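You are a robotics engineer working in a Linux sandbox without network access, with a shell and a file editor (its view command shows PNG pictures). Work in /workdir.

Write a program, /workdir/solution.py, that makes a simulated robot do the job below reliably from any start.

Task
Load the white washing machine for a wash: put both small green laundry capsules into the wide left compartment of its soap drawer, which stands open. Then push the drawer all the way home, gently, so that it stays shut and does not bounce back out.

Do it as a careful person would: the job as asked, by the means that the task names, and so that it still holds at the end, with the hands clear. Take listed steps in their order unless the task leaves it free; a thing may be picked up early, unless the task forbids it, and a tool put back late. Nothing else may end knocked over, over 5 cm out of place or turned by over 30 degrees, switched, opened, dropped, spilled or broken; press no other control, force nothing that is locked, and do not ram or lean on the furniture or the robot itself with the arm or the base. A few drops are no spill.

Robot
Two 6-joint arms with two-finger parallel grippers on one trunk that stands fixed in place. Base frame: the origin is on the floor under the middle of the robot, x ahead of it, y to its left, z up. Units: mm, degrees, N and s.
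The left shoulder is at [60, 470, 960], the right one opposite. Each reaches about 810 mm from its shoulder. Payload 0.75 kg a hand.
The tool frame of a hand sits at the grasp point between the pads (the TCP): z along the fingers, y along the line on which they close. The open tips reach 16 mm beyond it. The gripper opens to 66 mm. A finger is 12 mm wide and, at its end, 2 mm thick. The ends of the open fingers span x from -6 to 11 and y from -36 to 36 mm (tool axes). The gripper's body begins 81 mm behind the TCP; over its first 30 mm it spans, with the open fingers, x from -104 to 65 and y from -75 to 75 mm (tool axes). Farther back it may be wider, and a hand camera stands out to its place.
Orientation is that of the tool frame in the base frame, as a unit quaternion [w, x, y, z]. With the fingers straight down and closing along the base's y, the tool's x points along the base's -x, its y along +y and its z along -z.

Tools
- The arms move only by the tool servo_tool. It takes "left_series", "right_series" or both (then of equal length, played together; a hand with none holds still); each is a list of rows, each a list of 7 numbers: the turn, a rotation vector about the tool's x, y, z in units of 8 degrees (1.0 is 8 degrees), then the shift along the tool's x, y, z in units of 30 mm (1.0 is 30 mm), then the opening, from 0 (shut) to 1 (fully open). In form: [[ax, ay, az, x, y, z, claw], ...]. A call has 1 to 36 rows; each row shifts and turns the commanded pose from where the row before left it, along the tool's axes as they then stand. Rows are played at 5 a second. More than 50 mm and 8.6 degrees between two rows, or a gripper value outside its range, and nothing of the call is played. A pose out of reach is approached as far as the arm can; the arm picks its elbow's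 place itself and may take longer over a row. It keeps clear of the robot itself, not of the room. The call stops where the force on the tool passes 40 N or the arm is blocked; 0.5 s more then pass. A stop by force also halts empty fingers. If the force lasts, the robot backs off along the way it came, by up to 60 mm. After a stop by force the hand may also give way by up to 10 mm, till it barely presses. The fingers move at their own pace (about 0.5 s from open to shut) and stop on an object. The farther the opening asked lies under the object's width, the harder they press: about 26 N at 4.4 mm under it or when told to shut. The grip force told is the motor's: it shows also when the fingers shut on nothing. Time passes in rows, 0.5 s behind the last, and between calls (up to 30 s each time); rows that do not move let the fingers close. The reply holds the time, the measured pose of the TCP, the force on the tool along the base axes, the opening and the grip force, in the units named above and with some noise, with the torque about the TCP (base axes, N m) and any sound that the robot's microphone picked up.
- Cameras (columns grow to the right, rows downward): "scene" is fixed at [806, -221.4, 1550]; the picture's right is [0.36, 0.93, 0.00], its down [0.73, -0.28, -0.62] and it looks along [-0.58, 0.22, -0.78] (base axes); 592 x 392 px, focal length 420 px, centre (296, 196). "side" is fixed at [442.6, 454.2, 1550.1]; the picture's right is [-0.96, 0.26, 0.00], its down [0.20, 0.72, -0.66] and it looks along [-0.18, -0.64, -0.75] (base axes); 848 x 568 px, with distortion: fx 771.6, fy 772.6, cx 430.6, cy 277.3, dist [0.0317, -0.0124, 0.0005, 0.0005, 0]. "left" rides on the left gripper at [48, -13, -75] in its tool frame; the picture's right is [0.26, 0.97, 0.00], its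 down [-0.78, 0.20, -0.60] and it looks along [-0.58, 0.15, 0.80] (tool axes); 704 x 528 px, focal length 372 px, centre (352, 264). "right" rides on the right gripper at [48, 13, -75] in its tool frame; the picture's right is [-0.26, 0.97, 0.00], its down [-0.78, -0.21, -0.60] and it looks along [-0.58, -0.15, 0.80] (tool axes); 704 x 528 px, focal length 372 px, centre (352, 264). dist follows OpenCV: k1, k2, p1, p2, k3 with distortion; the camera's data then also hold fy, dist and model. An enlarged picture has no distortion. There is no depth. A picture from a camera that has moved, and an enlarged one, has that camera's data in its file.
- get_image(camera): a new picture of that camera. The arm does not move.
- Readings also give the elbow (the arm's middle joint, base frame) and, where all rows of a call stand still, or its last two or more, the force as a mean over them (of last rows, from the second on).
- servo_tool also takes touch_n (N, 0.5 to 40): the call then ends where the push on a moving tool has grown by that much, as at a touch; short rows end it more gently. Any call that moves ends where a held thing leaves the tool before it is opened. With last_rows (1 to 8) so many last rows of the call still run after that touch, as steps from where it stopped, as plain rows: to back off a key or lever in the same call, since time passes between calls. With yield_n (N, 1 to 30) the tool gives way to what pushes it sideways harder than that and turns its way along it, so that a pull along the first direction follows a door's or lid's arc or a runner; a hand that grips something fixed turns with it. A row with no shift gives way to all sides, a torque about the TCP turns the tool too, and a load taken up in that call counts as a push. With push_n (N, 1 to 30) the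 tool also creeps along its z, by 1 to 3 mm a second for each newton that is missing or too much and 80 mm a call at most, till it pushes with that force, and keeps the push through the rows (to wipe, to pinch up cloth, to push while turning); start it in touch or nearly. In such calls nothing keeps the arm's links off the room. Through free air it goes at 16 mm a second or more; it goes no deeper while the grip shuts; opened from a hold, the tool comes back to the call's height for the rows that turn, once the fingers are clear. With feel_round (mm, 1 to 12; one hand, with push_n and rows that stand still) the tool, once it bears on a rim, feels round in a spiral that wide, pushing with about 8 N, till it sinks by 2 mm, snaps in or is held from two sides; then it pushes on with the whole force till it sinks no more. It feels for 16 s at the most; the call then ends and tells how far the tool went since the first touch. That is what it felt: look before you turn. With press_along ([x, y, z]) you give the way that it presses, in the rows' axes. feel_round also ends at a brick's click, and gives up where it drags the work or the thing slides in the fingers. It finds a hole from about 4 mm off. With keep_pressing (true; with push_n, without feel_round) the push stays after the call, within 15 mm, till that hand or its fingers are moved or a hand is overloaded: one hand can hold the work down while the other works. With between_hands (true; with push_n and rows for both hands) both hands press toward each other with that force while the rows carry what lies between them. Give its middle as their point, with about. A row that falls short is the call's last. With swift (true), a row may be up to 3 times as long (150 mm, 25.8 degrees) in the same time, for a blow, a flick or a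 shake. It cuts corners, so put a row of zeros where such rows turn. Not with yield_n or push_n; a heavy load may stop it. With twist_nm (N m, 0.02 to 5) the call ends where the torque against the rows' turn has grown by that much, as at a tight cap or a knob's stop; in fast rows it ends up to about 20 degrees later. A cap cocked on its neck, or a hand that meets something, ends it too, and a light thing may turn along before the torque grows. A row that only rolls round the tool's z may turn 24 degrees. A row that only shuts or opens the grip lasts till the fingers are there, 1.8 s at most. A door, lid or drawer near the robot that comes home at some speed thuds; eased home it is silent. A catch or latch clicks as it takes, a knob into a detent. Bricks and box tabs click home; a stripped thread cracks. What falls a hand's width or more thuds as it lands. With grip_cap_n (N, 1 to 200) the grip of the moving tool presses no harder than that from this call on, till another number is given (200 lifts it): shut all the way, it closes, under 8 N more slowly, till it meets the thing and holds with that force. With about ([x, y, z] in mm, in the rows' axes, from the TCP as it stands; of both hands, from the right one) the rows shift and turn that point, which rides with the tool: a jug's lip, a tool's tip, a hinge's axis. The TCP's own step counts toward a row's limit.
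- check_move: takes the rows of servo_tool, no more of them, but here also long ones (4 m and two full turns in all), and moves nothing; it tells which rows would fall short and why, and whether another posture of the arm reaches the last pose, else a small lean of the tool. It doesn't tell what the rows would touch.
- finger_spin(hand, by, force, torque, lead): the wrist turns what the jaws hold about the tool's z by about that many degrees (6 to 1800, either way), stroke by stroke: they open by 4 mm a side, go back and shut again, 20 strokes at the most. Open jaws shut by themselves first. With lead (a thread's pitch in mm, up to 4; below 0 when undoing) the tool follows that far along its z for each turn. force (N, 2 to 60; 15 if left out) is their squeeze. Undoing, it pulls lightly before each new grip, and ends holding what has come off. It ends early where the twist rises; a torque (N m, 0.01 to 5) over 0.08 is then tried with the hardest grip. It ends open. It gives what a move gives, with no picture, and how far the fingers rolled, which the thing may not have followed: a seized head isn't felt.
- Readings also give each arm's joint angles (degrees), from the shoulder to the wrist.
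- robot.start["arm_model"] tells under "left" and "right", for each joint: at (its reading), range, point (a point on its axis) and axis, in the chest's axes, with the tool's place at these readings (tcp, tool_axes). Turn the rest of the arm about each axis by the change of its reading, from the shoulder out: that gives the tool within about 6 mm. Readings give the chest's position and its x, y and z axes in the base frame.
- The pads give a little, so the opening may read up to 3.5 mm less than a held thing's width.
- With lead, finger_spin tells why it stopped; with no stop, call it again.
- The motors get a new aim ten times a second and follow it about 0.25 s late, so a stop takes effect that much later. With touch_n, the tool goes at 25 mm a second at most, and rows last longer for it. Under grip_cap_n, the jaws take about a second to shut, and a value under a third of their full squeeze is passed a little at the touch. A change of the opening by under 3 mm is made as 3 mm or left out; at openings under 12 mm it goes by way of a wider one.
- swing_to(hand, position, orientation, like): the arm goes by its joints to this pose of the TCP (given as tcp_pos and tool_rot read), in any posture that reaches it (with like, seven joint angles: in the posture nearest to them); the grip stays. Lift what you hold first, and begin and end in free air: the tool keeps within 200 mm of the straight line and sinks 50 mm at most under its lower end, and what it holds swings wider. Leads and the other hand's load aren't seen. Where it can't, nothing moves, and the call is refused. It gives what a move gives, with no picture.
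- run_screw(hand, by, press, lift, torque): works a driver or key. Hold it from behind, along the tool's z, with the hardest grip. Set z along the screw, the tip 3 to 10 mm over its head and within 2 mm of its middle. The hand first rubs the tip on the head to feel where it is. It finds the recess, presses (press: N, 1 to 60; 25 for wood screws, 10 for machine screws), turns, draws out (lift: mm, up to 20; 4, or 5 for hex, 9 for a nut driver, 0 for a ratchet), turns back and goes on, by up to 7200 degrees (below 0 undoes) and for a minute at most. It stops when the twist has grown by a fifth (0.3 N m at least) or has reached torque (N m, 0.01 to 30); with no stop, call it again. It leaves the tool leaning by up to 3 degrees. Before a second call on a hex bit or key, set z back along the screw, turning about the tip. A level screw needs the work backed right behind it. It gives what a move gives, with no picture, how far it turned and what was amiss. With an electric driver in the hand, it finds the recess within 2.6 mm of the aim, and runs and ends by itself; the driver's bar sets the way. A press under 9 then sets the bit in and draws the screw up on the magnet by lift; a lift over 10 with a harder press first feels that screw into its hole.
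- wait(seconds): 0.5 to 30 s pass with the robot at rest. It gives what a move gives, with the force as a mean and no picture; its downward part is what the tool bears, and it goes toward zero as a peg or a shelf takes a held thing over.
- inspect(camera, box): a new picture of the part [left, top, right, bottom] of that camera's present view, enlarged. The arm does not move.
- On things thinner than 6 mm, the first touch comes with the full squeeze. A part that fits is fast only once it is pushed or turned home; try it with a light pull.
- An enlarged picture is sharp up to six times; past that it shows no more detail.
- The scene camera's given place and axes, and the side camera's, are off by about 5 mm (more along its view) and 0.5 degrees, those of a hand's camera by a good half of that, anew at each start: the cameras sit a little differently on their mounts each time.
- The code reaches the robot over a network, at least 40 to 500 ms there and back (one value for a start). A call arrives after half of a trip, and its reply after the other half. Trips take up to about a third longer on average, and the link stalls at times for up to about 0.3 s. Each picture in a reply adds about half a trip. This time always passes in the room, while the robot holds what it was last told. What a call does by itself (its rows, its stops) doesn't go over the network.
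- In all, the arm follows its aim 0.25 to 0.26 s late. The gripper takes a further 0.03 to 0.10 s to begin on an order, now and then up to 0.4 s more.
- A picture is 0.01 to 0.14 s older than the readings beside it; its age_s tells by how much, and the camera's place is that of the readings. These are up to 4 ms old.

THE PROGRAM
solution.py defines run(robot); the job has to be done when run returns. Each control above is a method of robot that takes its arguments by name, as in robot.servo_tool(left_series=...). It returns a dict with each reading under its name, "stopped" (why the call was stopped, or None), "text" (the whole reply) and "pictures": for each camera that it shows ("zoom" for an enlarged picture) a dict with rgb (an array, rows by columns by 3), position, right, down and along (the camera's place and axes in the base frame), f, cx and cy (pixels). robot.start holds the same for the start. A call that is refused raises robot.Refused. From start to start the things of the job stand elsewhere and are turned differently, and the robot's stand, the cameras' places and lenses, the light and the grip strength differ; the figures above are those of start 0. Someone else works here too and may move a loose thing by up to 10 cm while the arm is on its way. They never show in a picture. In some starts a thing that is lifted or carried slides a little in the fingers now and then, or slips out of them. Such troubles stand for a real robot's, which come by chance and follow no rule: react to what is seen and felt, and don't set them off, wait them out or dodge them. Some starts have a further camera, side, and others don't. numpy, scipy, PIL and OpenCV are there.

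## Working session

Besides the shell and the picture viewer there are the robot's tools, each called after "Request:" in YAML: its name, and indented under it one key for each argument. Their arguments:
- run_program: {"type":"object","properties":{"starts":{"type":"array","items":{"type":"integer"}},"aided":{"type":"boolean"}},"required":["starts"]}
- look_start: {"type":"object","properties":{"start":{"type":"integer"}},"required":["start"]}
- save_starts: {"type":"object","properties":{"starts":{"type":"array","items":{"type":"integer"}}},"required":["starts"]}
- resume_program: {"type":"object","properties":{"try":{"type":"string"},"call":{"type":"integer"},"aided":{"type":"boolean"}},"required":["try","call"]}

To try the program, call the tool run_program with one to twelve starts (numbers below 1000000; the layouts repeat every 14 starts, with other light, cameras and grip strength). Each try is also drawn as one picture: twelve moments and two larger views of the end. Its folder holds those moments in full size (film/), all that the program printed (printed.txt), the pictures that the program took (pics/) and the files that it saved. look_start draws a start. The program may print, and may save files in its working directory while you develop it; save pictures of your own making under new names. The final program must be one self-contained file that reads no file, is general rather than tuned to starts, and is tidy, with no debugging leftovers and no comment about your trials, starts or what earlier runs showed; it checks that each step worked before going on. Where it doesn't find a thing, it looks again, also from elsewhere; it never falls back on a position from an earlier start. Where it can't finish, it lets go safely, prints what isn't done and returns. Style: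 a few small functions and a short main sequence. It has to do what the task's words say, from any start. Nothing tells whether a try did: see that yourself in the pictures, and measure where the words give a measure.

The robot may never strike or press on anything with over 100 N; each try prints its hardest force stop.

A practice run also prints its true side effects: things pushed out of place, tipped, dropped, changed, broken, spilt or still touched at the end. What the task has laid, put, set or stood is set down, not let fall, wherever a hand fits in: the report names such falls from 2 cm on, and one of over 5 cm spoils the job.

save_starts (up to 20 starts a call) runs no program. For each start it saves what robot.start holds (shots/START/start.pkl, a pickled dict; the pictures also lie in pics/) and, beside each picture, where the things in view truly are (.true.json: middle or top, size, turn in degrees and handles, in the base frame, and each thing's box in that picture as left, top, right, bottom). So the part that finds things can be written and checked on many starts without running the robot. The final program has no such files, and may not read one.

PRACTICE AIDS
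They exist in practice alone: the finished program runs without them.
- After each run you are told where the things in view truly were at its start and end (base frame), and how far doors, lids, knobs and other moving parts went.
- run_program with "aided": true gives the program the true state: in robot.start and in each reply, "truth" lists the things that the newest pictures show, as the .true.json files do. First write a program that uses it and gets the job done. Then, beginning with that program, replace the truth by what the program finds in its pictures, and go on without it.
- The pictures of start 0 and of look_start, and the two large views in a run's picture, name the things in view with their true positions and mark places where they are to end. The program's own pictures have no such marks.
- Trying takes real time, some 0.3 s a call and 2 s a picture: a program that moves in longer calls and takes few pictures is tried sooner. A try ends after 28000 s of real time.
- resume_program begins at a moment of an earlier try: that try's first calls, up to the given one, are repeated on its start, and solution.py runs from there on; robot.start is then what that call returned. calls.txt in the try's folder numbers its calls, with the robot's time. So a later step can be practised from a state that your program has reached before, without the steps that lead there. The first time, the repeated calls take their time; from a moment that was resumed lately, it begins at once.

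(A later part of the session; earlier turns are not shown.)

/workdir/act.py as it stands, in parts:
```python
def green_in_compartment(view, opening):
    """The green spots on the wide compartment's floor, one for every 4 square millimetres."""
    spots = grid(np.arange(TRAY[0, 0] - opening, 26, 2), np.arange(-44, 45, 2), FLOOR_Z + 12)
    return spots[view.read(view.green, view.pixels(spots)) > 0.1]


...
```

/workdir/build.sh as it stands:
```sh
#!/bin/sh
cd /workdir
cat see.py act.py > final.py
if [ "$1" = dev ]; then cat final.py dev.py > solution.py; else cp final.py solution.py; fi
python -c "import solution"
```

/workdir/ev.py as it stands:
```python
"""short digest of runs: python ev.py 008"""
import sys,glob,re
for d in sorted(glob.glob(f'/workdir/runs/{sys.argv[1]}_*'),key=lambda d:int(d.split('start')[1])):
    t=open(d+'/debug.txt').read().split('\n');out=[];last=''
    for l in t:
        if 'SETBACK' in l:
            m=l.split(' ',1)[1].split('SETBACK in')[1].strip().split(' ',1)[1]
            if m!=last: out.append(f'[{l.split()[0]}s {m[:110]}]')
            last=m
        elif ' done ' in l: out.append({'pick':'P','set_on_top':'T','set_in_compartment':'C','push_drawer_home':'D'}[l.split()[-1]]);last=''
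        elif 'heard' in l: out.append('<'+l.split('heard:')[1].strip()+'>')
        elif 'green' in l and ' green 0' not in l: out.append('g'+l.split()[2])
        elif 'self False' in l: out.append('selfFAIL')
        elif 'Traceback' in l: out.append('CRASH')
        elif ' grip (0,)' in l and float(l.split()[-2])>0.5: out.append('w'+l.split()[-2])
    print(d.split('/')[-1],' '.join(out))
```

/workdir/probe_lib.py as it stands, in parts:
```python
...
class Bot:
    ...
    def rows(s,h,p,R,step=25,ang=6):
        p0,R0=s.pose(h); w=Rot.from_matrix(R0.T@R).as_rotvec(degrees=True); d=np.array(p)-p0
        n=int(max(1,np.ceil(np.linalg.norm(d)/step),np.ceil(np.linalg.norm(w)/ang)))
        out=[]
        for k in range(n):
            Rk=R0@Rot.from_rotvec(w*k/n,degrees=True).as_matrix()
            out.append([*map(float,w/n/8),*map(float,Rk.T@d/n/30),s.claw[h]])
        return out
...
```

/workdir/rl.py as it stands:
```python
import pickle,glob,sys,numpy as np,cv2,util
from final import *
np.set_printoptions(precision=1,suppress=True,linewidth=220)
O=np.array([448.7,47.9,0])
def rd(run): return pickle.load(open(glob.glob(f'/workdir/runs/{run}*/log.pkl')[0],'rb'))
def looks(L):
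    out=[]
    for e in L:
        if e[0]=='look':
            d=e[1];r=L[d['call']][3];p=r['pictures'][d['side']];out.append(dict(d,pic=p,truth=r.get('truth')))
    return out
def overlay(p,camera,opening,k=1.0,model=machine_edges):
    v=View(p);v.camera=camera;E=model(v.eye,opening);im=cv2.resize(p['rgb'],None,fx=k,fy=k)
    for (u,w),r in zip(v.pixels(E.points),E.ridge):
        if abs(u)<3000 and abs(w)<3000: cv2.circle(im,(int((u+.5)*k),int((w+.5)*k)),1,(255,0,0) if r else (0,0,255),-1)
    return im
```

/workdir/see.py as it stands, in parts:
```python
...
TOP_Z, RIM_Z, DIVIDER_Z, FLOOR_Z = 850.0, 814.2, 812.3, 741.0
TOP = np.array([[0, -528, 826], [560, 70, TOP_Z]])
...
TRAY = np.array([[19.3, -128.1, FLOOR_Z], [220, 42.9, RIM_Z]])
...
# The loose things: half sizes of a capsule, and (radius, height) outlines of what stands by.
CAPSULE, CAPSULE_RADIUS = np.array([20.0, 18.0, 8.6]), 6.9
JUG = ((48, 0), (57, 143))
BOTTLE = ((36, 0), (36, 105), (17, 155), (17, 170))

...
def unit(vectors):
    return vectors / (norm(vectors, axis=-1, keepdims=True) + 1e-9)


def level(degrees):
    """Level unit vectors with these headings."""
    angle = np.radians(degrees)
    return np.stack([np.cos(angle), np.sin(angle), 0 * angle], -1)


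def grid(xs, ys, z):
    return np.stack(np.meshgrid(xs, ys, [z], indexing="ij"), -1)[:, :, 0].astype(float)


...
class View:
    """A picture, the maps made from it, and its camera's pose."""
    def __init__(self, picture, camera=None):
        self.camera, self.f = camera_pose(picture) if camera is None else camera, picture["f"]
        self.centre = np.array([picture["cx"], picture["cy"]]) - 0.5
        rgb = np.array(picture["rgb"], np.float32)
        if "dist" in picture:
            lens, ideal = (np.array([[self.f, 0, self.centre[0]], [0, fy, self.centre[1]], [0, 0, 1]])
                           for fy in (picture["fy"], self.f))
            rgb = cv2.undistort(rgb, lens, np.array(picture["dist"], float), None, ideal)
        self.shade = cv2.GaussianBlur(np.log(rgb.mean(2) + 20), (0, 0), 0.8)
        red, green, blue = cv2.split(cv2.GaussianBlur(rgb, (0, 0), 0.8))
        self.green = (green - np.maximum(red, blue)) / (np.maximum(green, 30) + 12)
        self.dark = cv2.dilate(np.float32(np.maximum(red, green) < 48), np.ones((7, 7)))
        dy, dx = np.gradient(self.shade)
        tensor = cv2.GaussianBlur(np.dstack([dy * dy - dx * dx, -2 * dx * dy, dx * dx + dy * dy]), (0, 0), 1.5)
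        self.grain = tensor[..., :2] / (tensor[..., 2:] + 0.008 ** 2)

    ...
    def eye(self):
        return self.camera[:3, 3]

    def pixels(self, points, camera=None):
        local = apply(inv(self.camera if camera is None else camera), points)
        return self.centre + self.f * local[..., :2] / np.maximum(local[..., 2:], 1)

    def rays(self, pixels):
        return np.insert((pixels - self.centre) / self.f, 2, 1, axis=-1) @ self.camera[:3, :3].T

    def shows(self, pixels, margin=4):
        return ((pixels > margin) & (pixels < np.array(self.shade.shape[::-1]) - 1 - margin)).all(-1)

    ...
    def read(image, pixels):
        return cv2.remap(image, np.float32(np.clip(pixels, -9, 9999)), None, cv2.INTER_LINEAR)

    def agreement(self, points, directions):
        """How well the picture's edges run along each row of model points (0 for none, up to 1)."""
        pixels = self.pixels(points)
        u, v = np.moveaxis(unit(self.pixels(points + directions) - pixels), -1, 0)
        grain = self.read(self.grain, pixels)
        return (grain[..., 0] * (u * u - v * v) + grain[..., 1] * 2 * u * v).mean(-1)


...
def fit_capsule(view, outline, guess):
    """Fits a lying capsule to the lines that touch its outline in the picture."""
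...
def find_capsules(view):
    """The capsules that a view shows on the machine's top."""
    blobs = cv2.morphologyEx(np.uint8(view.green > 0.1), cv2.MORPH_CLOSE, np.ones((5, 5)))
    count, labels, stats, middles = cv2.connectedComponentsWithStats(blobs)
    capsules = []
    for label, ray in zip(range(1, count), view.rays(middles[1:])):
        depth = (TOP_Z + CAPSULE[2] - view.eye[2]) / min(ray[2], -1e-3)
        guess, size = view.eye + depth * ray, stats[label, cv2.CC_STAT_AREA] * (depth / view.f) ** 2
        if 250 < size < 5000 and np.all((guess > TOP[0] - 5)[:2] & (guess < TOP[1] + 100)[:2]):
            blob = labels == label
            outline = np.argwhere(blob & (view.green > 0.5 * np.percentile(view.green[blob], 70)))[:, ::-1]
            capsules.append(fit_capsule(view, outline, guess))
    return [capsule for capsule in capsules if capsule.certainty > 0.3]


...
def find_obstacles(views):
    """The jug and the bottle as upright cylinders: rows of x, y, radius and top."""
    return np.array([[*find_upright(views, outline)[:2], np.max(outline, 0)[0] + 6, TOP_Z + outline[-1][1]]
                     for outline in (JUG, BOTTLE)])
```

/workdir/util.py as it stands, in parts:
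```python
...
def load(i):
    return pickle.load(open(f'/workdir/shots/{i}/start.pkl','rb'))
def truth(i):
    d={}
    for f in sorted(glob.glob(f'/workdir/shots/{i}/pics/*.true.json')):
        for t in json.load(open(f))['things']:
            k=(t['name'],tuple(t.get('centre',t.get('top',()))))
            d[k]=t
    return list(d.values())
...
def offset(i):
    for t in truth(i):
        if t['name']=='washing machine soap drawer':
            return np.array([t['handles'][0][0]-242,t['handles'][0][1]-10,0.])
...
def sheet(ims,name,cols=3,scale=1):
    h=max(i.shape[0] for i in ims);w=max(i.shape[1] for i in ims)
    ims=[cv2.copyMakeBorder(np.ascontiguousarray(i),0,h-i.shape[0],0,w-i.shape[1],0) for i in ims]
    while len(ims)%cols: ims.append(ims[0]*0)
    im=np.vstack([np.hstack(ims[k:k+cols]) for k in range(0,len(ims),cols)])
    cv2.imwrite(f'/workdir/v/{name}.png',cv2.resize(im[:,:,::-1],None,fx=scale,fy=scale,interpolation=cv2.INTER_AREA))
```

```bash
cd /workdir; python ev.py 016 | cut -c1-600; awk '/did not line up/{n++} n<2' runs/016_start74/debug.txt | cut -c1-210 | tail -75
```

```text
016_start74 [28.0s move [-19.4  -0.7   0. ]] [44.1s the hand did not line up with a capsule] w34.3 P [418.6s slip at [626.0, 105.2, 889.2]] [418.6s the left arm was stopped (injected slip)] selfFAIL w34.3 P C g992 selfFAIL w32.6 P T
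016_start75 [29.0s move [-58.7  -1.7   0. ]] w33.3 P <thud> [56.1s slip at [430.4, 145.1, 913.3]] [56.1s the left arm was stopped (injected slip)] g752 selfFAIL w32.3 P T g780 w33.3 P C g1892 <click> D
016_start80 [60.6s move [-11.4 -24.    0. ]] w30.1 P [84.9s slip at [560.8, 69.8, 906.2]] [84.9s the left arm was stopped (injected slip)] selfFAIL w31.8 P C g1256 selfFAIL w32.5 P T g1244 w31.8 P C g2528 <click> D
  15.2   self True [  0.3   0.3   0.   -1.   -1.9   1.   -1.   -1.8 179. ] shift [ 2.1 -4.2  3. ] support 171
  15.2   green 0 
  22.2 #8 l to [ -70.   30. 1020.] err [ 0.4  1.  -1.2] [-0.1 -0.1  0.1] F [ 12. -12.   4.] w 66.0 q [46.  5. 95.  3. 57. -6.]
  22.2   self True [  0.7   0.    0.4  -1.3  -2.1   1.7  -1.3  -1.  179.2] shift [-2.9  0.   0.3] support 124
  25.0 #10 l to [ -70.   30. 1020.] err [-0.9  0.9  0.6] [-0.5 -0.5 -0.1] F [ 10. -11.   0.] w 66.0 q [ 50.  -4. 116. -24.  21.  29.]
  25.0   self True [  0.7  -0.1   0.7  -1.5  -2.2   1.7  -2.   -1.9 179.2] shift [-1.6 -0.1 -1.1] support 62
  28.0 #12 l to [ -70.   30. 1020.] err [-1.7  0.2 -2.6] [-0.2 -0.1 -0.2] F [-10.  14.  -6.] w 66.0 q [ 53.   8.  91. -16.  63.  42.]
  28.0   self True [  0.7  -0.2   0.7  -1.4  -2.3   1.6  -2.4  -3.2 179.3] shift [-0.2 -1.1  0.9] support 109
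  28.0   caps [ 150.4 -242.7  855.8] 138 0.44;
  28.0   caps [182.7 -14.7 856.1] 5 0.58; [ 148.  -240.5  855.4] 137 0.47;
  28.0   caps [185.9 -17.5 855.1] 9 0.50;
  28.0   caps [183.2 -14.2 857.2] 105 0.45; [ 145.6 -234.9  857. ] 157 0.57;
  28.0   obstacles [[300.0, -83.0], [290.0, -93.0]]
  28.0   plan l [182.7 -14.7 856.1] 3.1 head -1.9 tilt 46.0 stretch 572.6
  28.0   plan l [ 145.6 -234.9  857. ] inf
  28.0   plan r [182.7 -14.7 856.1] inf
  28.0   plan r [ 145.6 -234.9  857. ] 0.8 head 67.7 tilt 26.0 stretch 566.5
  28.0   plan l [163.3 -15.4 856.1] 2.1 head 1.1 tilt 42.0 stretch 572.7
  28.0 SETBACK in injected move [-19.4  -0.7   0. ]
  28.0   plan l [163.3 -15.4 856.1] 2.1 head 1.1 tilt 42.0 stretch 572.7
  32.2 #15 l to [ 99. -17. 934.] err [ 0.6  0.5 -1.8] [-0.   0.4  0.4] F [-16.  18.  -3.] w 66.0 q [ 47.  40.  63. -37.  56.  65.]
  32.2   caps [189.8 -16.5 853.8] 101 0.84;
  32.2   plan l [189.8 -16.5 853.8] 5.1 head 2.3 tilt 50.0 stretch 578.5
  34.2 #17 l to [158. -18. 886.] err [ 2.1 -1.1 -0.8] [-0.1  0.1  0.2] F [-20.  18.   3.] w 66.0 q [ 44.  52.  53. -48.  50.  72.]
  34.2   caps [194.8 -15.7 850.2] 63 0.63;
  34.2   plan l [194.8 -15.7 850.2] 3.2 head -25.4 tilt 42.0 stretch 567.8
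  37.0 #19 l to [170.  -4. 887.] err [ 2.6  0.  -5.1] [-0.2  0.1 -0. ] F [-1. -1. -9.] w 66.0 q [ 35.  47.  60. -11.  34.  17.]
  37.0   caps [188.1 -17.9 856.1] 99 0.74;
  37.0   plan l [188.1 -17.9 856.1] 6.2 head -1.9 tilt 46.0 stretch 578.8
  39.4 #21 l to [159. -17. 891.] err [ 4.7  0.2 10.1] [-0.5 -1.3 -0. ] F [-18.  17.   1.] w 66.0 q [ 42.  50.  53. -41.  48.  62.]
  40.6 #22 l to [159. -17. 891.] err [ 0.7 -1.   1.5] [ 0.2 -0.3  0.2] F [ 1. -0.  5.] w 66.0 q [ 43.  51.  53. -41.  48.  62.]
  40.6   caps [193.8 -16.8 848.9] 66 0.54;
  40.6   plan l [193.8 -16.8 848.9] 2.2 head -21.6 tilt 42.0 stretch 569.6
  42.9 #24 l to [168.  -7. 886.] err [-0.7  0.2 -7.9] [0.4 0.8 0.2] F [ 22. -16.  -5.] w 66.0 q [ 36.  48.  59. -17.  36.  26.]
  44.1 #25 l to [168.  -7. 886.] err [-0.2  1.   0. ] [-0.5 -0.1 -0.1] F [ 22. -18.  -4.] w 66.0 q [ 36.  46.  61. -17.  35.  26.]
  44.1   caps [187.9 -17.8 856.1] 100 0.75;
  44.1   plan l [187.9 -17.8 856.1] 6.0 head -1.9 tilt 46.0 stretch 578.6
  44.1 SETBACK in pick the hand did not line up with a capsule
  46.2 #27 l to [168.  -6. 930.] err [-0.6  1.5  1.1] [ 0.  -0.2 -0.1] F [-2.  1. -8.] w 66.0 q [ 36.  43.  58. -14.  41.  22.]
  47.2 #28 grip (66.0,) 66.0 0.0
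  52.2 #29 l to [ -95.   28. 1005.] err [-0.7  2.9  6.1] [-0.6 -1.4  0.1] F [ 14. -16.   3.] w 66.0 q [ 49.  18.  75.   1.  88. -42.]
  52.2   self True [  0.6  -0.3   0.8  -1.6  -2.2   1.9  -2.4  -3.4 179.9] shift [-0.   0.8  0.4] support 181
  52.2   green 0 
  55.9 #31 l to [ -70.   30. 1020.] err [-4.2  4.1  8.2] [-0.4 -0.5 -0.5] F [ 12. -12.   5.] w 66.0 q [45.  4. 94.  4. 58. -7.]
  55.9   self True [  0.6  -0.4   0.8  -1.6  -2.1   1.9  -2.8  -3.4 180.1] shift [-0.7  0.3  0.6] support 122
  58.6 #33 l to [ -70.   30. 1020.] err [-5.3  3.9 10.4] [-1. -1. -0.] F [ 10. -12.   2.] w 66.0 q [ 50.  -5. 116. -23.  21.  28.]
  58.6   self True [  0.6  -0.5   1.1  -1.7  -2.2   1.9  -2.9  -3.9 180. ] shift [-0.8  0.1 -1. ] support 54
  61.8 #35 l to [ -70.   30. 1020.] err [-5.1  3.2  7.8] [-0.6 -0.5 -0. ] F [-10.  13.  -7.] w 66.0 q [ 53.   7.  91. -16.  64.  42.]
  61.8   self True [  0.7  -0.4   1.   -1.6  -2.4   1.6  -2.7  -4.4 180. ] shift [ 0.1 -1.   0.1] support 103
  61.8   caps [ 151.6 -243.4  855.9] 137 0.42;
  61.8   caps [183.9 -14.1 856.1] 5 0.60; [ 149.  -242.1  855.3] 139 0.46;
  61.8   caps [186.8 -16.9 855.4] 10 0.50;
  61.8   caps [183.3 -14.  857.3] 108 0.44; [ 145.6 -234.9  857. ] 157 0.57;
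  61.8   obstacles [[300.0, -83.0], [215.0, -333.0]]
  61.8   plan l [183.9 -14.1 856.1] 3.0 head -1.7 tilt 46.0 stretch 572.9
  61.8   plan l [ 145.6 -234.9  857. ] inf
  61.8   plan r [183.9 -14.1 856.1] inf
  61.8   plan r [ 145.6 -234.9  857. ] 2.2 head -20.3 tilt 34.0 stretch 570.8
  61.8   plan l [183.9 -14.1 856.1] 3.0 head -1.7 tilt 46.0 stretch 572.9
  66.2 #38 l to [114. -12. 930.] err [ 1.3 -1.4 -1.1] [-0.5  0.1  0.2] F [-16.  15.   1.] w 66.0 q [ 45.  40.  66. -42.  49.  67.]
  66.2   caps [188.9 -16.7 855.7] 100 0.85;
  66.2   plan l [188.9 -16.7 855.7] 4.6 head 2.3 tilt 50.0 stretch 577.5
  68.0 #40 l to [157. -18. 888.] err [ 2.2 -0.  -1.4] [0.1 0.1 0.4] F [-20.  19.   2.] w 66.0 q [ 44.  52.  53. -48.  50.  72.]
  68.0   caps [194.5 -15.7 850.9] 62 0.64;
  68.0   plan l [194.5 -15.7 850.9] 3.3 head -25.4 tilt 42.0 stretch 567.2
  70.7 #42 l to [170.  -4. 888.] err [ 3.1  0.3 -4.1] [-0.1  0.1  0.5] F [ 7. -5. -7.] w 66.0 q [ 35.  47.  60. -12.  34.  18.]
  70.7   caps [187.6 -17.7 857. ] 99 0.73;
  70.7   plan l [187.6 -17.7 857. ] 6.0 head -1.8 tilt 46.0 stretch 577.9
  73.1 #44 l to [158. -17. 892.] err [ 3.3 -0.8  8.4] [-0.4 -1.  -0.1] F [-20.  20.   0.] w 66.0 q [ 42.  50.  53. -41.  48.  62.]
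  74.3 #45 l to [158. -17. 892.] err [0.7 0.5 2.6] [-0.1 -0.3  0.6] F [ 6. -5.  5.] w 66.0 q [ 43.  50.  54. -41.  49.  63.]
  74.3   caps [193.9 -16.6 849.2] 64 0.55;
  74.3   plan l [193.9 -16.6 849.2] 2.5 head -21.4 tilt 42.0 stretch 569.2
  76.7 #47 l to [169.  -7. 886.] err [ 0.2 -0.8 -2.7] [0.1 0.2 0. ] F [ 22. -18.  -4.] w 66.0 q [ 36.  47.  59. -17.  36.  26.]
  76.7   caps [187.9 -17.5 856.9] 100 0.75;
  76.7   plan l [187.9 -17.5 856.9] 5.9 head -1.8 tilt 46.0 stretch 578.1
```

```bash
cd /workdir && cat > t22.py <<'E'
from rl import *
S,L=rd('016_start74');K=looks(L);ims=[]
def draw(v,c,im,col):
    a=np.array([level(c.yaw),level(c.yaw+90),Z]);pts=[]
    for sx,sy,sz in itertools.product((-1,1),repeat=3):
        for d in np.random.default_rng(0).normal(size=(200,3)): pts.append(c.centre+(np.array([sx,sy,sz])*(CAPSULE-CAPSULE_RADIUS))@a+CAPSULE_RADIUS*unit(d))
    cv2.polylines(im,[cv2.convexHull(np.int32(v.pixels(np.array(pts))+.5))],True,col,1)
for k in K[4:7]:
    v=View(k['pic'],k['camera']);im=k['pic']['rgb'].copy();m=cv2.cvtColor(np.uint8(np.clip(v.green*400,0,255)),cv2.COLOR_GRAY2RGB)
    for c in find_capsules(v): draw(v,c,im,(255,0,0));draw(v,c,m,(255,0,0))
    ims+= [im,m]
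util.sheet(ims[::2]+ims[1::2],'a',3,0.9)
E
python t22.py
```

```text
(no output)
```

View /workdir/v/a.png

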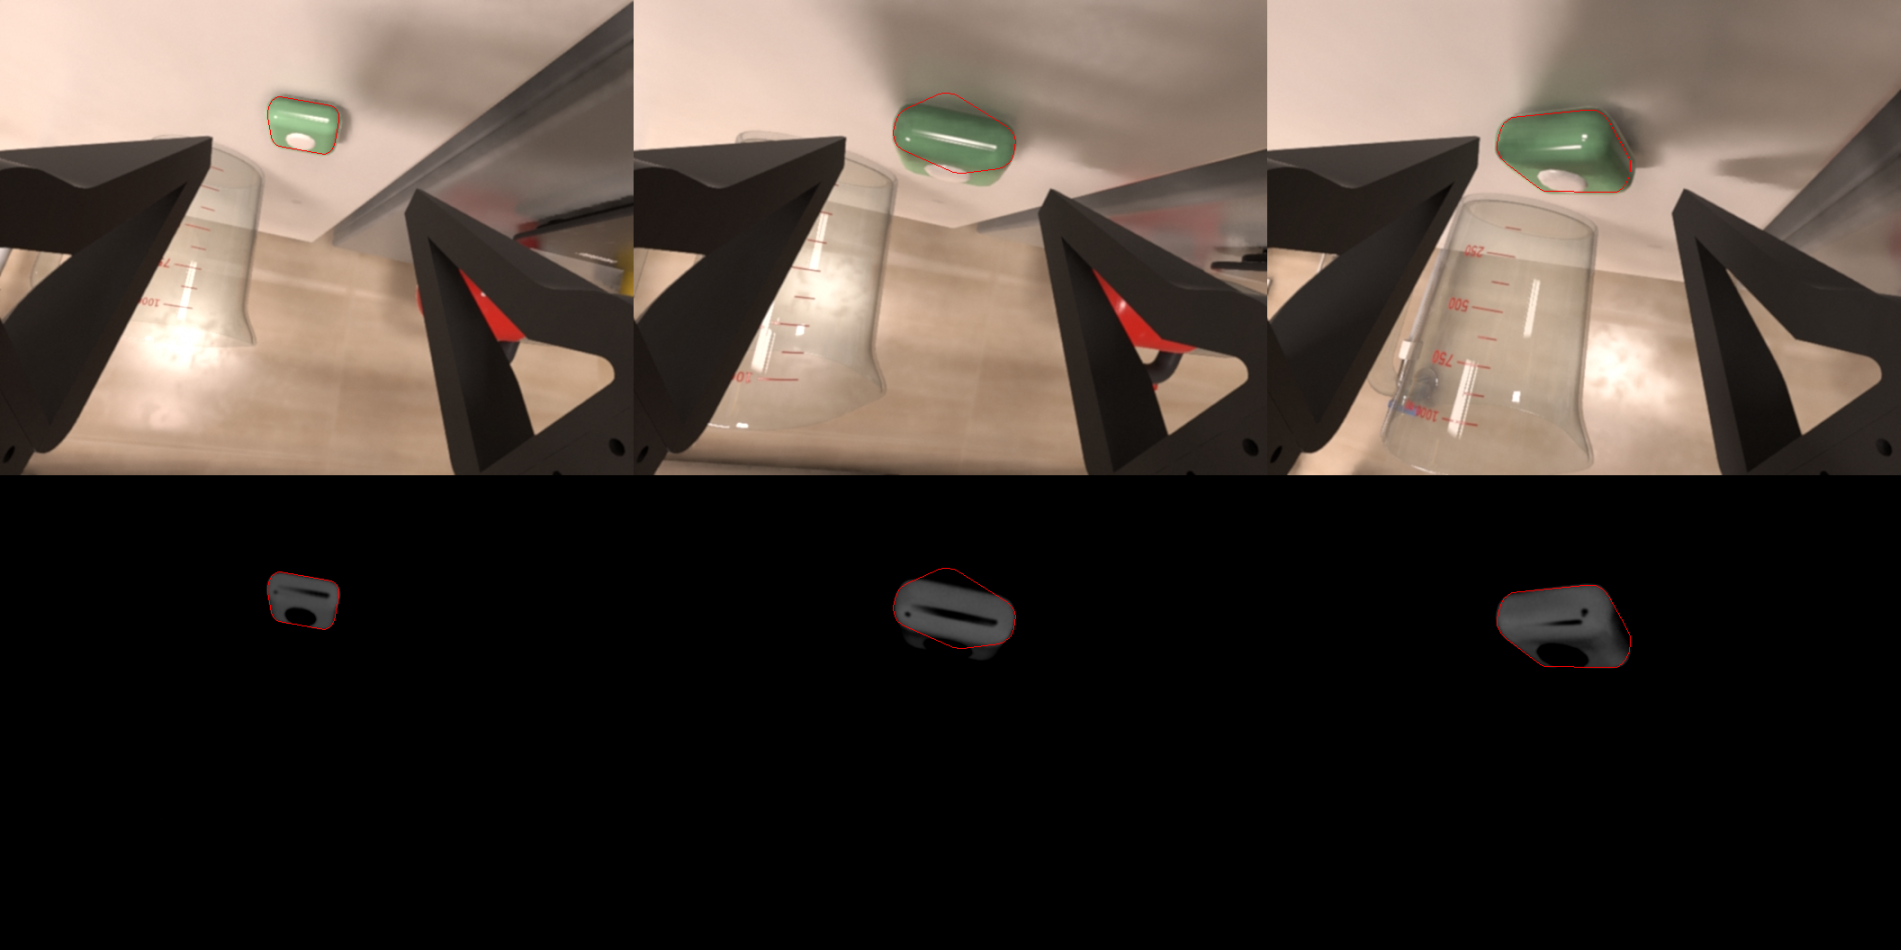

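```bash
cd /workdir && cat > t23.py <<'E'
from rl import *
TOPG=grid(np.arange(10,550,10),np.arange(-520,61,10),TOP_Z)
def white(v,rgb):
    px=v.pixels(TOPG);s=v.read(rgb,px)[v.shows(px)]+1;return np.median(s/s[:,1:2],0),len(s)
for d in sorted(glob.glob('runs/008*')+glob.glob('runs/01[1256]*')):
    S,L=rd(d[5:]);K=looks(L);out=[]
    for side in('left','right'):
        Ks=[k for k in K if k['side']==side and 'fitted' not in k and k['tool'][2,3]<960 and k['tool'][0,3]>-20][:2]
        for k in Ks:
            v=View(k['pic'],k['camera']);rgb=cv2.GaussianBlur(np.float32(k['pic']['rgb']),(0,0),.8);w,n=white(v,rgb)
            r,g,b=cv2.split(rgb/w.astype(np.float32));G=(g-np.maximum(r,b))/(np.maximum(g,30)+12)
            cs=find_capsules(v)
            if not cs: out.append('none');continue
            c=min(cs,key=lambda c:norm(c.centre-k['tool'][:3,3]));u=v.pixels(c.centre);R=int(16*v.f/norm(c.centre-v.eye))
            m=np.zeros(G.shape,np.uint8);cv2.circle(m,tuple(np.int32(u).tolist()),R,1,-1);m=m>0
            out.append('%s w %.2f %.2f g %.2f->%.2f c%.2f'%(side[0],w[0],w[2],np.percentile(v.green[m],70),np.percentile(G[m],70),c.certainty))
    print(d[5:],*out,sep=' | ')
E
python t23.py
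```

```text
008_start1 | l w 1.09 0.92 g 0.21->0.19 c0.96 | l w 1.09 0.92 g 0.21->0.20 c0.97 | r w 1.07 0.91 g 0.22->0.20 c0.95 | r w 1.08 0.91 g 0.22->0.20 c0.92
008_start2 | r w 1.12 0.84 g 0.19->0.19 c0.95 | r w 1.12 0.84 g 0.19->0.19 c0.89
008_start4 | l w 1.13 0.87 g 0.19->0.17 c0.87 | l w 1.13 0.86 g 0.21->0.14 c0.62 | r w 1.07 0.89 g 0.23->0.20 c0.95 | r w 1.07 0.89 g 0.23->0.19 c0.94
008_start5 | l w 1.01 0.95 g 0.22->0.19 c0.90 | l w 1.01 0.95 g 0.22->0.18 c0.92 | r w 1.06 0.91 g 0.23->0.19 c0.93 | r w 1.07 0.91 g 0.24->0.19 c0.91
008_start6 | l w 1.12 0.91 g 0.20->0.18 c0.93 | l w 1.13 0.91 g 0.19->0.18 c0.88 | r w 1.06 0.95 g 0.22->0.19 c0.94 | r w 1.07 0.95 g 0.21->0.19 c0.91
008_start9 | l w 1.05 0.96 g 0.21->0.18 c0.93 | l w 1.05 0.96 g 0.21->0.18 c0.93
011_start31 | l w 1.05 0.95 g 0.23->0.19 c0.95 | l w 1.06 0.95 g 0.22->0.19 c0.94
011_start35 | l w 1.02 1.01 g 0.18->0.19 c0.95 | l w 1.03 1.00 g 0.18->0.18 c0.91
011_start38 | l w 1.07 0.94 g 0.23->0.19 c0.63 | l w 1.08 0.93 g 0.22->0.18 c0.59 | r w 1.08 0.91 g 0.22->0.19 c0.95 | r w 1.08 0.91 g 0.22->0.19 c0.92
011_start39 | l w 1.06 0.93 g 0.23->0.18 c0.95 | l w 1.06 0.93 g 0.22->0.18 c0.83
011_start40 | l w 1.05 0.93 g 0.24->0.19 c0.96 | l w 1.05 0.93 g 0.23->0.18 c0.95
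011_start41 | l w 1.03 0.95 g 0.22->0.18 c0.67 | l w 1.03 0.95 g 0.21->0.18 c0.65 | r w 1.02 0.99 g 0.21->0.20 c0.94 | r w 1.02 0.99 g 0.20->0.19 c0.92
012_start288042 | l w 1.06 0.94 g 0.23->0.18 c0.94 | l w 1.06 0.94 g 0.22->0.18 c0.93 | r w 1.04 0.94 g 0.23->0.18 c0.92 | r w 1.04 0.94 g 0.22->0.17 c0.89
012_start3383 | l w 1.08 0.86 g 0.23->0.18 c0.68 | l w 1.08 0.86 g 0.22->0.18 c0.80
012_start470064 | l w 1.03 1.00 g 0.18->0.18 c0.95 | l w 1.04 0.99 g 0.18->0.18 c0.91 | r w 1.06 0.97 g 0.21->0.19 c0.95 | r w 1.06 0.97 g 0.21->0.19 c0.91
012_start54548 | l w 1.13 0.89 g 0.19->0.18 c0.86 | l w 1.14 0.88 g 0.17->0.17 c0.64 | r w 1.06 0.93 g 0.24->0.19 c0.95 | r w 1.06 0.92 g 0.24->0.19 c0.96
012_start659205 | l w 1.04 0.92 g 0.26->0.19 c0.97 | l w 1.04 0.91 g 0.25->0.20 c0.97 | r w 1.07 0.92 g 0.23->0.20 c0.95 | r w 1.07 0.92 g 0.23->0.19 c0.93
012_start729436 | l w 1.04 0.97 g 0.20->0.18 c0.95 | l w 1.04 0.97 g 0.22->0.20 c0.88
012_start854646 | r w 1.10 0.90 g 0.21->0.19 c0.96 | r w 1.11 0.90 g 0.21->0.19 c0.92
012_start96703 | l w 1.04 0.90 g 0.25->0.19 c0.93 | l w 1.05 0.90 g 0.22->0.19 c0.90 | r w 1.08 0.89 g 0.22->0.20 c0.92 | r w 1.08 0.88 g 0.22->0.19 c0.90
015_start51 | l w 1.09 0.90 g 0.22->0.19 c0.88 | l w 1.09 0.88 g 0.22->0.17 c0.89
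015_start57 | l w 1.08 0.90 g 0.23->0.19 c0.94 | l w 1.08 0.90 g 0.22->0.19 c0.97 | r w 1.10 0.89 g 0.21->0.20 c0.96 | r w 1.10 0.89 g 0.20->0.19 c0.92
015_start61 | l w 1.08 0.94 g 0.23->0.19 c0.72 | l w 1.09 0.93 g 0.20->0.20 c0.89 | r w 1.06 0.94 g 0.23->0.20 c0.95 | r w 1.06 0.93 g 0.23->0.19 c0.91
016_start74 | l w 1.14 0.90 g 0.18->0.16 c0.84 | l w 1.14 0.89 g 0.19->0.17 c0.63 | r w 1.06 0.96 g 0.21->0.18 c0.95 | r w 1.06 0.95 g 0.22->0.19 c0.93
016_start75 | l w 1.09 0.92 g 0.21->0.17 c0.91 | l w 1.10 0.91 g 0.20->0.15 c0.86 | r w 1.10 0.92 g 0.21->0.19 c0.96 | r w 1.10 0.91 g 0.21->0.17 c0.90
016_start80 | l w 1.04 0.93 g 0.24->0.19 c0.88 | l w 1.05 0.92 g 0.23->0.18 c0.89 | r w 1.05 0.93 g 0.24->0.19 c0.94 | r w 1.05 0.92 g 0.23->0.19 c0.92
```

```bash
cd /workdir && cat > t24.py <<'E'
from rl import *
TOPG=grid(np.arange(10,550,10),np.arange(-520,61,10),TOP_Z)
data=[]
for d in sorted(glob.glob('runs/008*')+glob.glob('runs/01[1256]*')):
    S,L=rd(d[5:]);K=looks(L);i=int(d.split('start')[1])
    for n,k in enumerate([k for k in K if 'fitted' not in k and k['tool'][2,3]<960 and k['tool'][0,3]>-20][:12]):
        data.append(dict(run=d[5:],n=n,pic=k['pic'],camera=k['camera'],tool=k['tool'],truth=k['truth'],o=O+util.offset(i%14)))
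pickle.dump(data,open('close.pkl','wb'));print(len(data))
ims=[]
for e in data:
    v=View(e['pic'],e['camera']);cs=find_capsules(v)
    if not cs: continue
    c=min(cs,key=lambda c:norm(c.centre-e['tool'][:3,3]))
    if c.certainty>0.68 or e['n']>3: continue
    rgb=cv2.GaussianBlur(np.float32(e['pic']['rgb']),(0,0),.8);px=v.pixels(TOPG);s=v.read(rgb,px)[v.shows(px)]+1;w=np.median(s/s[:,1:2],0)
    r,g,b=cv2.split(rgb/w.astype(np.float32));G=(g-np.maximum(r,b))/(np.maximum(g,30)+12);H=(g-(r+b)/2)/(np.maximum(g,30)+12)
    u=np.int32(v.pixels(c.centre));sl=np.s_[max(u[1]-80,0):max(u[1]-80,0)+160,u[0]-100:u[0]+100]
    col=lambda m:cv2.applyColorMap(np.uint8(np.clip(np.floor(m/.025)*.025/.25*255,0,255)),cv2.COLORMAP_TURBO)[:,:,::-1]
    ims.append(np.vstack([e['pic']['rgb'][sl],col(v.green)[sl],col(G)[sl],col(H)[sl]]));print(e['run'],e['n'],round(c.certainty,2),end='; ')
util.sheet(ims[:9],'a',9)
E
python t24.py
```

```text
160
008_start4 1 0.62; 011_start38 0 0.63; 011_start38 1 0.59; 011_start41 0 0.67; 011_start41 1 0.65; 012_start54548 1 0.64; 012_start854646 3 0.45; 016_start74 1 0.63; 016_start74 3 0.54; 
```

View /workdir/v/a.png

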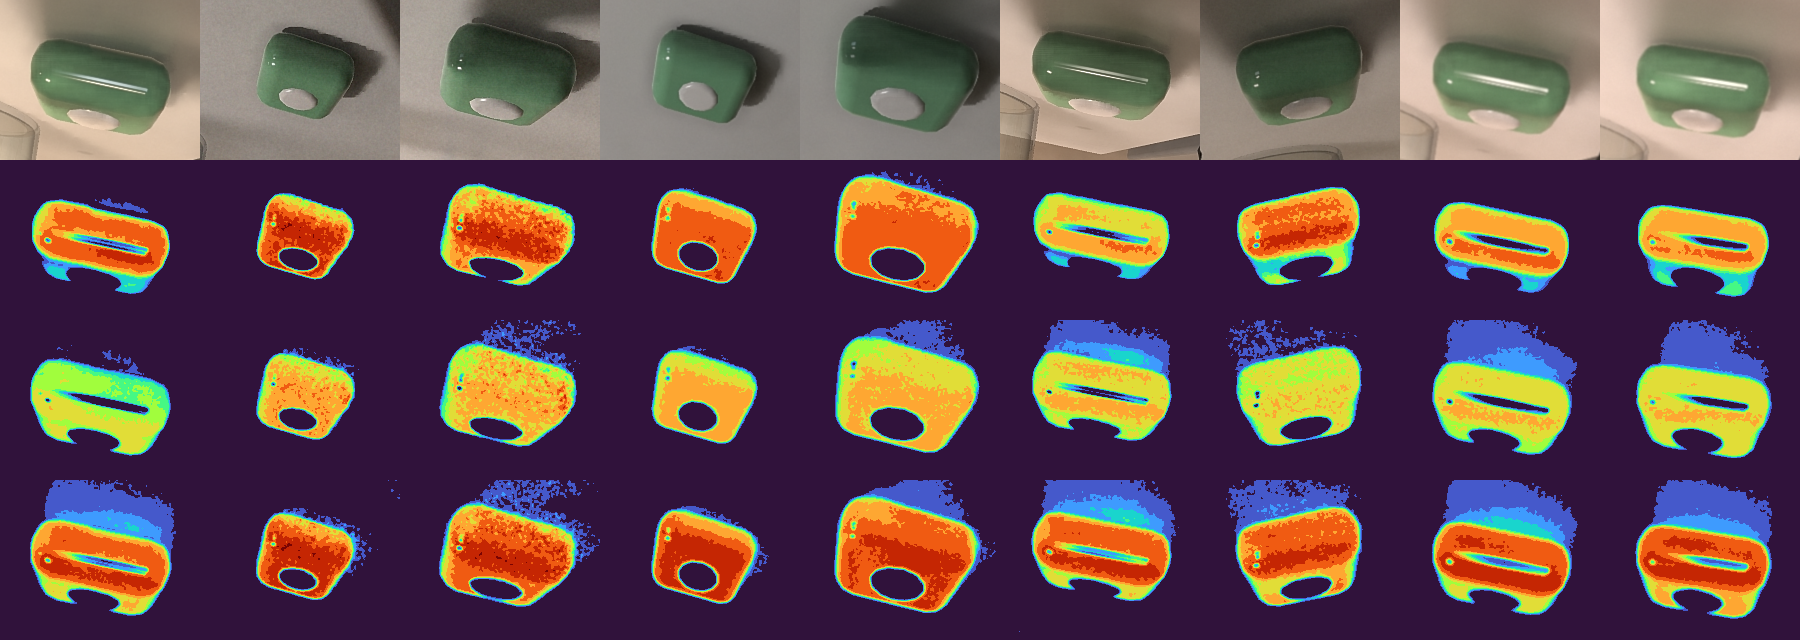

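```bash
cd /workdir && cat > t25.py <<'E'
from rl import *
from multiprocessing import Pool
TOPG=grid(np.arange(10,550,10),np.arange(-520,61,10),TOP_Z)
data=pickle.load(open('close.pkl','rb'))
VAR=[('old',0,0,.1,.5),('max',1,0,.08,.5),('max',1,0,.08,.6),('max',1,0,.08,.7),('mix',1,.5,.09,.5),('mix',1,.5,.09,.6),('mix',1,.5,.09,.7),('mean',1,1,.1,.6)]
def find(view,G,t0,fr):
    blobs = cv2.morphologyEx(np.uint8(G > t0), cv2.MORPH_CLOSE, np.ones((5, 5)))
    count, labels, stats, middles = cv2.connectedComponentsWithStats(blobs);capsules=[]
    for label, ray in zip(range(1, count), view.rays(middles[1:])):
        depth = (TOP_Z + CAPSULE[2] - view.eye[2]) / min(ray[2], -1e-3)
        guess, size = view.eye + depth * ray, stats[label, cv2.CC_STAT_AREA] * (depth / view.f) ** 2
        if 250 < size < 8000 and np.all((guess > TOP[0] - 5)[:2] & (guess < TOP[1] + 100)[:2]):
            blob = labels == label
            capsules.append((fit_capsule(view, np.argwhere(blob & (G > fr * np.percentile(G[blob], 70)))[:, ::-1], guess),size))
    return capsules
def one(e):
    v=View(e['pic'],e['camera']);rgb=cv2.GaussianBlur(np.float32(e['pic']['rgb']),(0,0),.8);px=v.pixels(TOPG);s=v.read(rgb,px)[v.shows(px)]+1;w=np.median(s/s[:,1:2],0).astype(np.float32);out=[]
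    T=[t for t in e['truth'] or [] if t['name']=='laundry capsule']
    for _,wb,m,t0,fr in VAR:
        r,g,b=cv2.split(rgb/w if wb else rgb);G=(g-(1-m)*np.maximum(r,b)-m*(r+b)/2)/(np.maximum(g,30)+12)
        cs=find(v,G,t0,fr)
        if not cs: out.append([np.nan]*7);continue
        c,size=min(cs,key=lambda c:norm(c[0].centre-e['tool'][:3,3]));dy=np.nan
        if T:
            t=min(T,key=lambda t:norm(np.array(t['centre'])-e['o']-c.centre));k=[k for k in t if 'yaw' in k or 'turn' in k][0];dy=(c.yaw-t[k]+45)%90-45
        out.append([c.certainty,dy,*c.centre,size,len(cs)])
    return out
R=np.array(Pool(2).map(one,data));ref=np.nanmedian(R[:,1:,2:5],1)
for j,v in enumerate(VAR):
    r=R[:,j];print(v,'miss',np.isnan(r[:,0]).sum(),'cert',np.nanpercentile(r[:,0],[0,5,25,50]).round(2).tolist(),'yaw',np.nanpercentile(abs(r[:,1]),[50,90,100]),'dev',np.nanpercentile(norm(r[:,2:5]-ref,axis=1),[50,95,100]),'z',np.nanpercentile(r[:,4],[0,5,50,95,100]),'size',np.nanmax(r[:,5]).round(),'n',np.nansum(r[:,6]))
E
time python t25.py
```

```text
('old', 0, 0, 0.1, 0.5) miss 0 cert [0.45, 0.64, 0.87, 0.92] yaw [ 0.4  1.4 38.6] dev [ 0.9  3.7 12.1] z [848.9 853.4 857.1 859.9 863.8] size 1241.0 n 180.0
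('max', 1, 0, 0.08, 0.5) miss 0 cert [0.63, 0.75, 0.91, 0.94] yaw [0.3 0.9 1.6] dev [1.2 1.8 2.1] z [853.7 855.7 858.3 860.4 864.9] size 1321.0 n 181.0
('max', 1, 0, 0.08, 0.6) miss 0 cert [0.64, 0.76, 0.9, 0.94] yaw [0.3 0.8 1.4] dev [0.1 0.4 0.6] z [853.4 855.1 857.5 859.7 864.5] size 1321.0 n 181.0
('max', 1, 0, 0.08, 0.7) miss 0 cert [0.61, 0.73, 0.9, 0.93] yaw [0.4 0.9 2.1] dev [1.1 1.6 2.8] z [852.6 854.3 856.9 859.1 864. ] size 1321.0 n 181.0
('mix', 1, 0.5, 0.09, 0.5) miss 0 cert [0.63, 0.78, 0.91, 0.94] yaw [0.4 0.9 1.6] dev [1.1 1.7 2.1] z [853.7 855.6 858.2 860.4 864.9] size 1322.0 n 181.0
('mix', 1, 0.5, 0.09, 0.6) miss 0 cert [0.62, 0.77, 0.9, 0.94] yaw [0.3 0.8 1.6] dev [0.  0.1 0.2] z [853.2 855.  857.4 859.6 864.5] size 1322.0 n 181.0
('mix', 1, 0.5, 0.09, 0.7) miss 0 cert [0.62, 0.72, 0.89, 0.93] yaw [0.3 1.  2. ] dev [1.2 1.8 2.4] z [852.5 854.3 856.7 858.9 864. ] size 1322.0 n 181.0
('mean', 1, 1, 0.1, 0.6) miss 0 cert [0.58, 0.75, 0.9, 0.94] yaw [0.4 0.9 1.6] dev [0.1 0.4 0.6] z [853.2 854.9 857.4 859.5 864.4] size 1323.0 n 181.0
real	0m23.878s
user	0m46.067s
sys	0m0.485s
```

```bash
cd /workdir && cp final.py old_final.py && python - <<'E'
s=open('see.py').read()
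def rep(a,b):
    global s
    assert s.count(a)==1,(a,s.count(a)); s=s.replace(a,b)
rep('''        red, green, blue = cv2.split(cv2.GaussianBlur(rgb, (0, 0), 0.8))
        self.green = (green - np.maximum(red, blue)) / (np.maximum(green, 30) + 12)
        self.dark = cv2.dilate(np.float32(np.maximum(red, green) < 48), np.ones((7, 7)))
''','''        self.colour = cv2.GaussianBlur(rgb + 1, (0, 0), 0.8)
        self.dark = cv2.dilate(np.float32(self.colour[..., :2].max(2) < 49), np.ones((7, 7)))
''')
rep('''    def agreement(self, points, directions):
''','''    def greenness(self, box):
        """How green each pixel is, taking the upper face of this part of the washer for white."""
        pixels = self.pixels(grid(np.arange(*box[:, 0], 10), np.arange(*box[:, 1], 10), box[1, 2]))
        samples = np.vstack([np.ones(3, np.float32), self.read(self.colour, pixels)[self.shows(pixels)]])
        red, green, blue = cv2.split(self.colour / np.median(samples / samples[:, 1:2], 0))
        return (green - np.maximum(red, blue)) / (np.maximum(green, 30) + 12)

    def agreement(self, points, directions):
''')
rep('''    blobs = cv2.morphologyEx(np.uint8(view.green > 0.1), cv2.MORPH_CLOSE, np.ones((5, 5)))
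''','''    green = view.greenness(TOP)
    blobs = cv2.morphologyEx(np.uint8(green > GREEN), cv2.MORPH_CLOSE, np.ones((5, 5)))
''')
rep('(view.green > 0.5 * np.percentile(view.green[blob], 70))','(green > 0.6 * np.percentile(green[blob], 70))')
rep('''CAPSULE, CAPSULE_RADIUS = np.array([20.0, 18.0, 8.6]), 6.9
''','''CAPSULE, CAPSULE_RADIUS = np.array([20.0, 18.0, 8.6]), 6.9
GREEN = 0.09  # Half the greenness of a capsule.
''')
open('see.py','w').write(s)
s=open('act.py').read()
rep('view.read(view.green, view.pixels(spots)) > 0.1]','view.read(view.greenness(TRAY - opening * X), view.pixels(spots)) > GREEN]')
open('act.py','w').write(s)
E
./build.sh; cat > t26.py <<'E'
from rl import *
import old_final as old
from multiprocessing import Pool
def one(d):
    S,L=rd(d[5:]);K=looks(L);i=int(d.split('start')[1]);o=O+util.offset(i%14);g=[];rows=[]
    for k in K:
        if k.get('fitted') and abs(k['tool'][2,3]-1005)<12 and k['tool'][2,2]<-.99:
            op=k['errors'][0][-1];g.append('%d/%d'%(4*len(old.green_in_compartment(old.View(k['pic'],k['camera']),op)),4*len(green_in_compartment(View(k['pic'],k['camera']),op))))
    sv=[e for e in L if e[0]=='survey'][:3]
    T=np.array([t['centre'] for t in util.truth(i%14) if t['name']=='laundry capsule'])-o
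    for cam,pic,hand in sv[0][1]:
        for j,(V,F) in enumerate(((old.View,old.find_capsules),(View,find_capsules))):
            for c in F(V(pic,cam)):
                rows.append((j,pic['rgb'].shape[1],norm((T-c.centre)[:,:2],axis=1).min(),c.certainty,i))
    return d[5:],g[:8],rows
if __name__=='__main__':
    R=Pool(2).map(one,sorted(glob.glob('runs/008*')+glob.glob('runs/01[1256]*')))
    for n,g,_ in R: print(n,*g)
    A=np.concatenate([r[2] for r in R])
    for w in (704,592,848):
        for j in (0,1):
            a=A[(A[:,0]==j)&(A[:,1]==w)];print(w,j,len(a),'err',np.percentile(a[:,2],[50,90,100]),'cert',np.percentile(a[:,3],[0,10,50]).round(2).tolist())
    print(A[A[:,2]>20])
E
time python t26.py
```

```text
008_start1 0/0 0/0 0/0 1164/1296 648/796 1160/1300 2324/2580
008_start2 0/0 808/980 1520/1860
008_start4 0/0 1112/1296 1028/1164 1104/1320 2220/2568
008_start5 0/0 1308/1300 524/596 1300/1292 2636/2596
008_start6 0/0 1108/1292 1004/1108 1104/1296 2220/2540
008_start9 0/0 1224/1272 2456/2540
011_start31 0/0 1208/1264 2476/2520
011_start35 0/0 1104/1268 2228/2524
011_start38 0/0 1224/1300 1028/1112 1236/1272 2464/2548
011_start39 0/0 1240/1276 2488/2540
011_start40 0/0 1240/1280 2476/2592
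011_start41 0/0 1280/1288 736/784 1280/1288 2528/2572
012_start288042 0/0 1208/1260 604/616 1200/1284 2468/2568
012_start3383 0/0 1204/1288 2428/2580
012_start470064 0/0 1188/1280 1180/1252 1172/1268 2316/2536
012_start54548 0/0 1088/1312 1200/1272 1128/1312 2120/2500
012_start659205 0/0 0/0 0/0 1252/1308 756/904 1236/1296 2516/2508
012_start729436 0/0 1200/1284 2420/2560
012_start854646 0/0 980/1088 1896/2228
012_start96703 0/0 1224/1252 336/424 1228/1252 2520/2544
015_start51 0/0 0/0 1120/1276 1104/1268 2248/2540
015_start57 0/0 0/0 0/0 0/0 0/0 1416/1484 636/784 1424/1488
015_start61 0/0 0/0 1208/1276 684/740 1204/1276 2396/2540
016_start74 0/0 0/0 0/0 0/0 0/0 0/0 0/0 0/0
016_start75 0/0 752/892 196/272 780/908 1892/2148
016_start80 0/0 0/0 1256/1264 856/884 1244/1260 2528/2584
704 0 121 err [ 5.7 12.6 24.3] cert [0.4, 0.5, 0.85]
704 1 121 err [ 5.   9.8 20.9] cert [0.39, 0.51, 0.89]
592 0 44 err [ 2.   4.9 28.9] cert [0.45, 0.52, 0.67]
592 1 44 err [ 2.1  4.9 27.3] cert [0.58, 0.63, 0.75]
848 0 39 err [ 1.2  4.1 10.6] cert [0.39, 0.55, 0.75]
848 1 39 err [1.1 3.6 8. ] cert [0.42, 0.6, 0.78]
[[  0.  592.   28.9   0.5   4. ]
 [  0.  592.   21.6   0.5   4. ]
 [  1.  592.   27.3   0.6   4. ]
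 [  1.  592.   21.6   0.6   4. ]
 [  0.  704.   24.3   0.9  61. ]
 [  1.  704.   20.9   0.9  61. ]]
real	0m10.958s
user	0m19.206s
sys	0m1.400s
```

```bash
cd /workdir && cat > t27.py <<'E'
from rl import *
from multiprocessing import Pool
def one(d):
    S,L=rd(d[5:]);i=int(d.split('start')[1]);o=O+util.offset(i%14);rows=[]
    T={t['name']:np.array(t['centre'])-o for t in util.truth(i%14) if 'centre' in t};T=np.array([T['measuring jug'],T['open detergent bottle']])
    for n,sv in enumerate([e for e in L if e[0]=='survey'][:3]):
        V=[View(pic,cam) for cam,pic,hand in sv[1] if pic['rgb'].shape[1]!=848]
        e=norm(find_obstacles(V)[:,:2]-T[:,:2],axis=1);rows.append((i,n,*e))
    return rows
if __name__=='__main__':
    A=np.concatenate(Pool(2).map(one,sorted(glob.glob('runs/011*')+glob.glob('runs/012*')+glob.glob('runs/016*')+glob.glob('runs/008*'))))
    print(len(A),np.percentile(A[:,2:],[50,90,100],axis=0).T);print(A[A[:,2:].max(1)>25])
E
time python t27.py
```

```text
multiprocessing.pool.RemoteTraceback: 
"""
Traceback (most recent call last):
  File "/workdir/t27.py", line 5, in one
    T={t['name']:np.array(t['centre'])-o for t in util.truth(i%14) if 'centre' in t};T=np.array([T['measuring jug'],T['open detergent bottle']])
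                                                                                                 ~^^^^^^^^^^^^^^^^^
KeyError: 'measuring jug'
"""

The above exception was the direct cause of the following exception:

Traceback (most recent call last):
  File "/workdir/t27.py", line 11, in <module>
    A=np.concatenate(Pool(2).map(one,sorted(glob.glob('runs/011*')+glob.glob('runs/012*')+glob.glob('runs/016*')+glob.glob('runs/008*'))))
                     ~~~~~~~~~~~^^^^^^^^^^^^^^^^^^^^^^^^^^^^^^^^^^^^^^^^^^^^^^^^^^^^^^^^^^^^^^^^^^^^^^^^^^^^^^^^^^^^^^^^^^^^^^^^^^^^^^^^^
KeyError: 'measuring jug'

real	0m5.209s
user	0m7.057s
sys	0m0.525s
```

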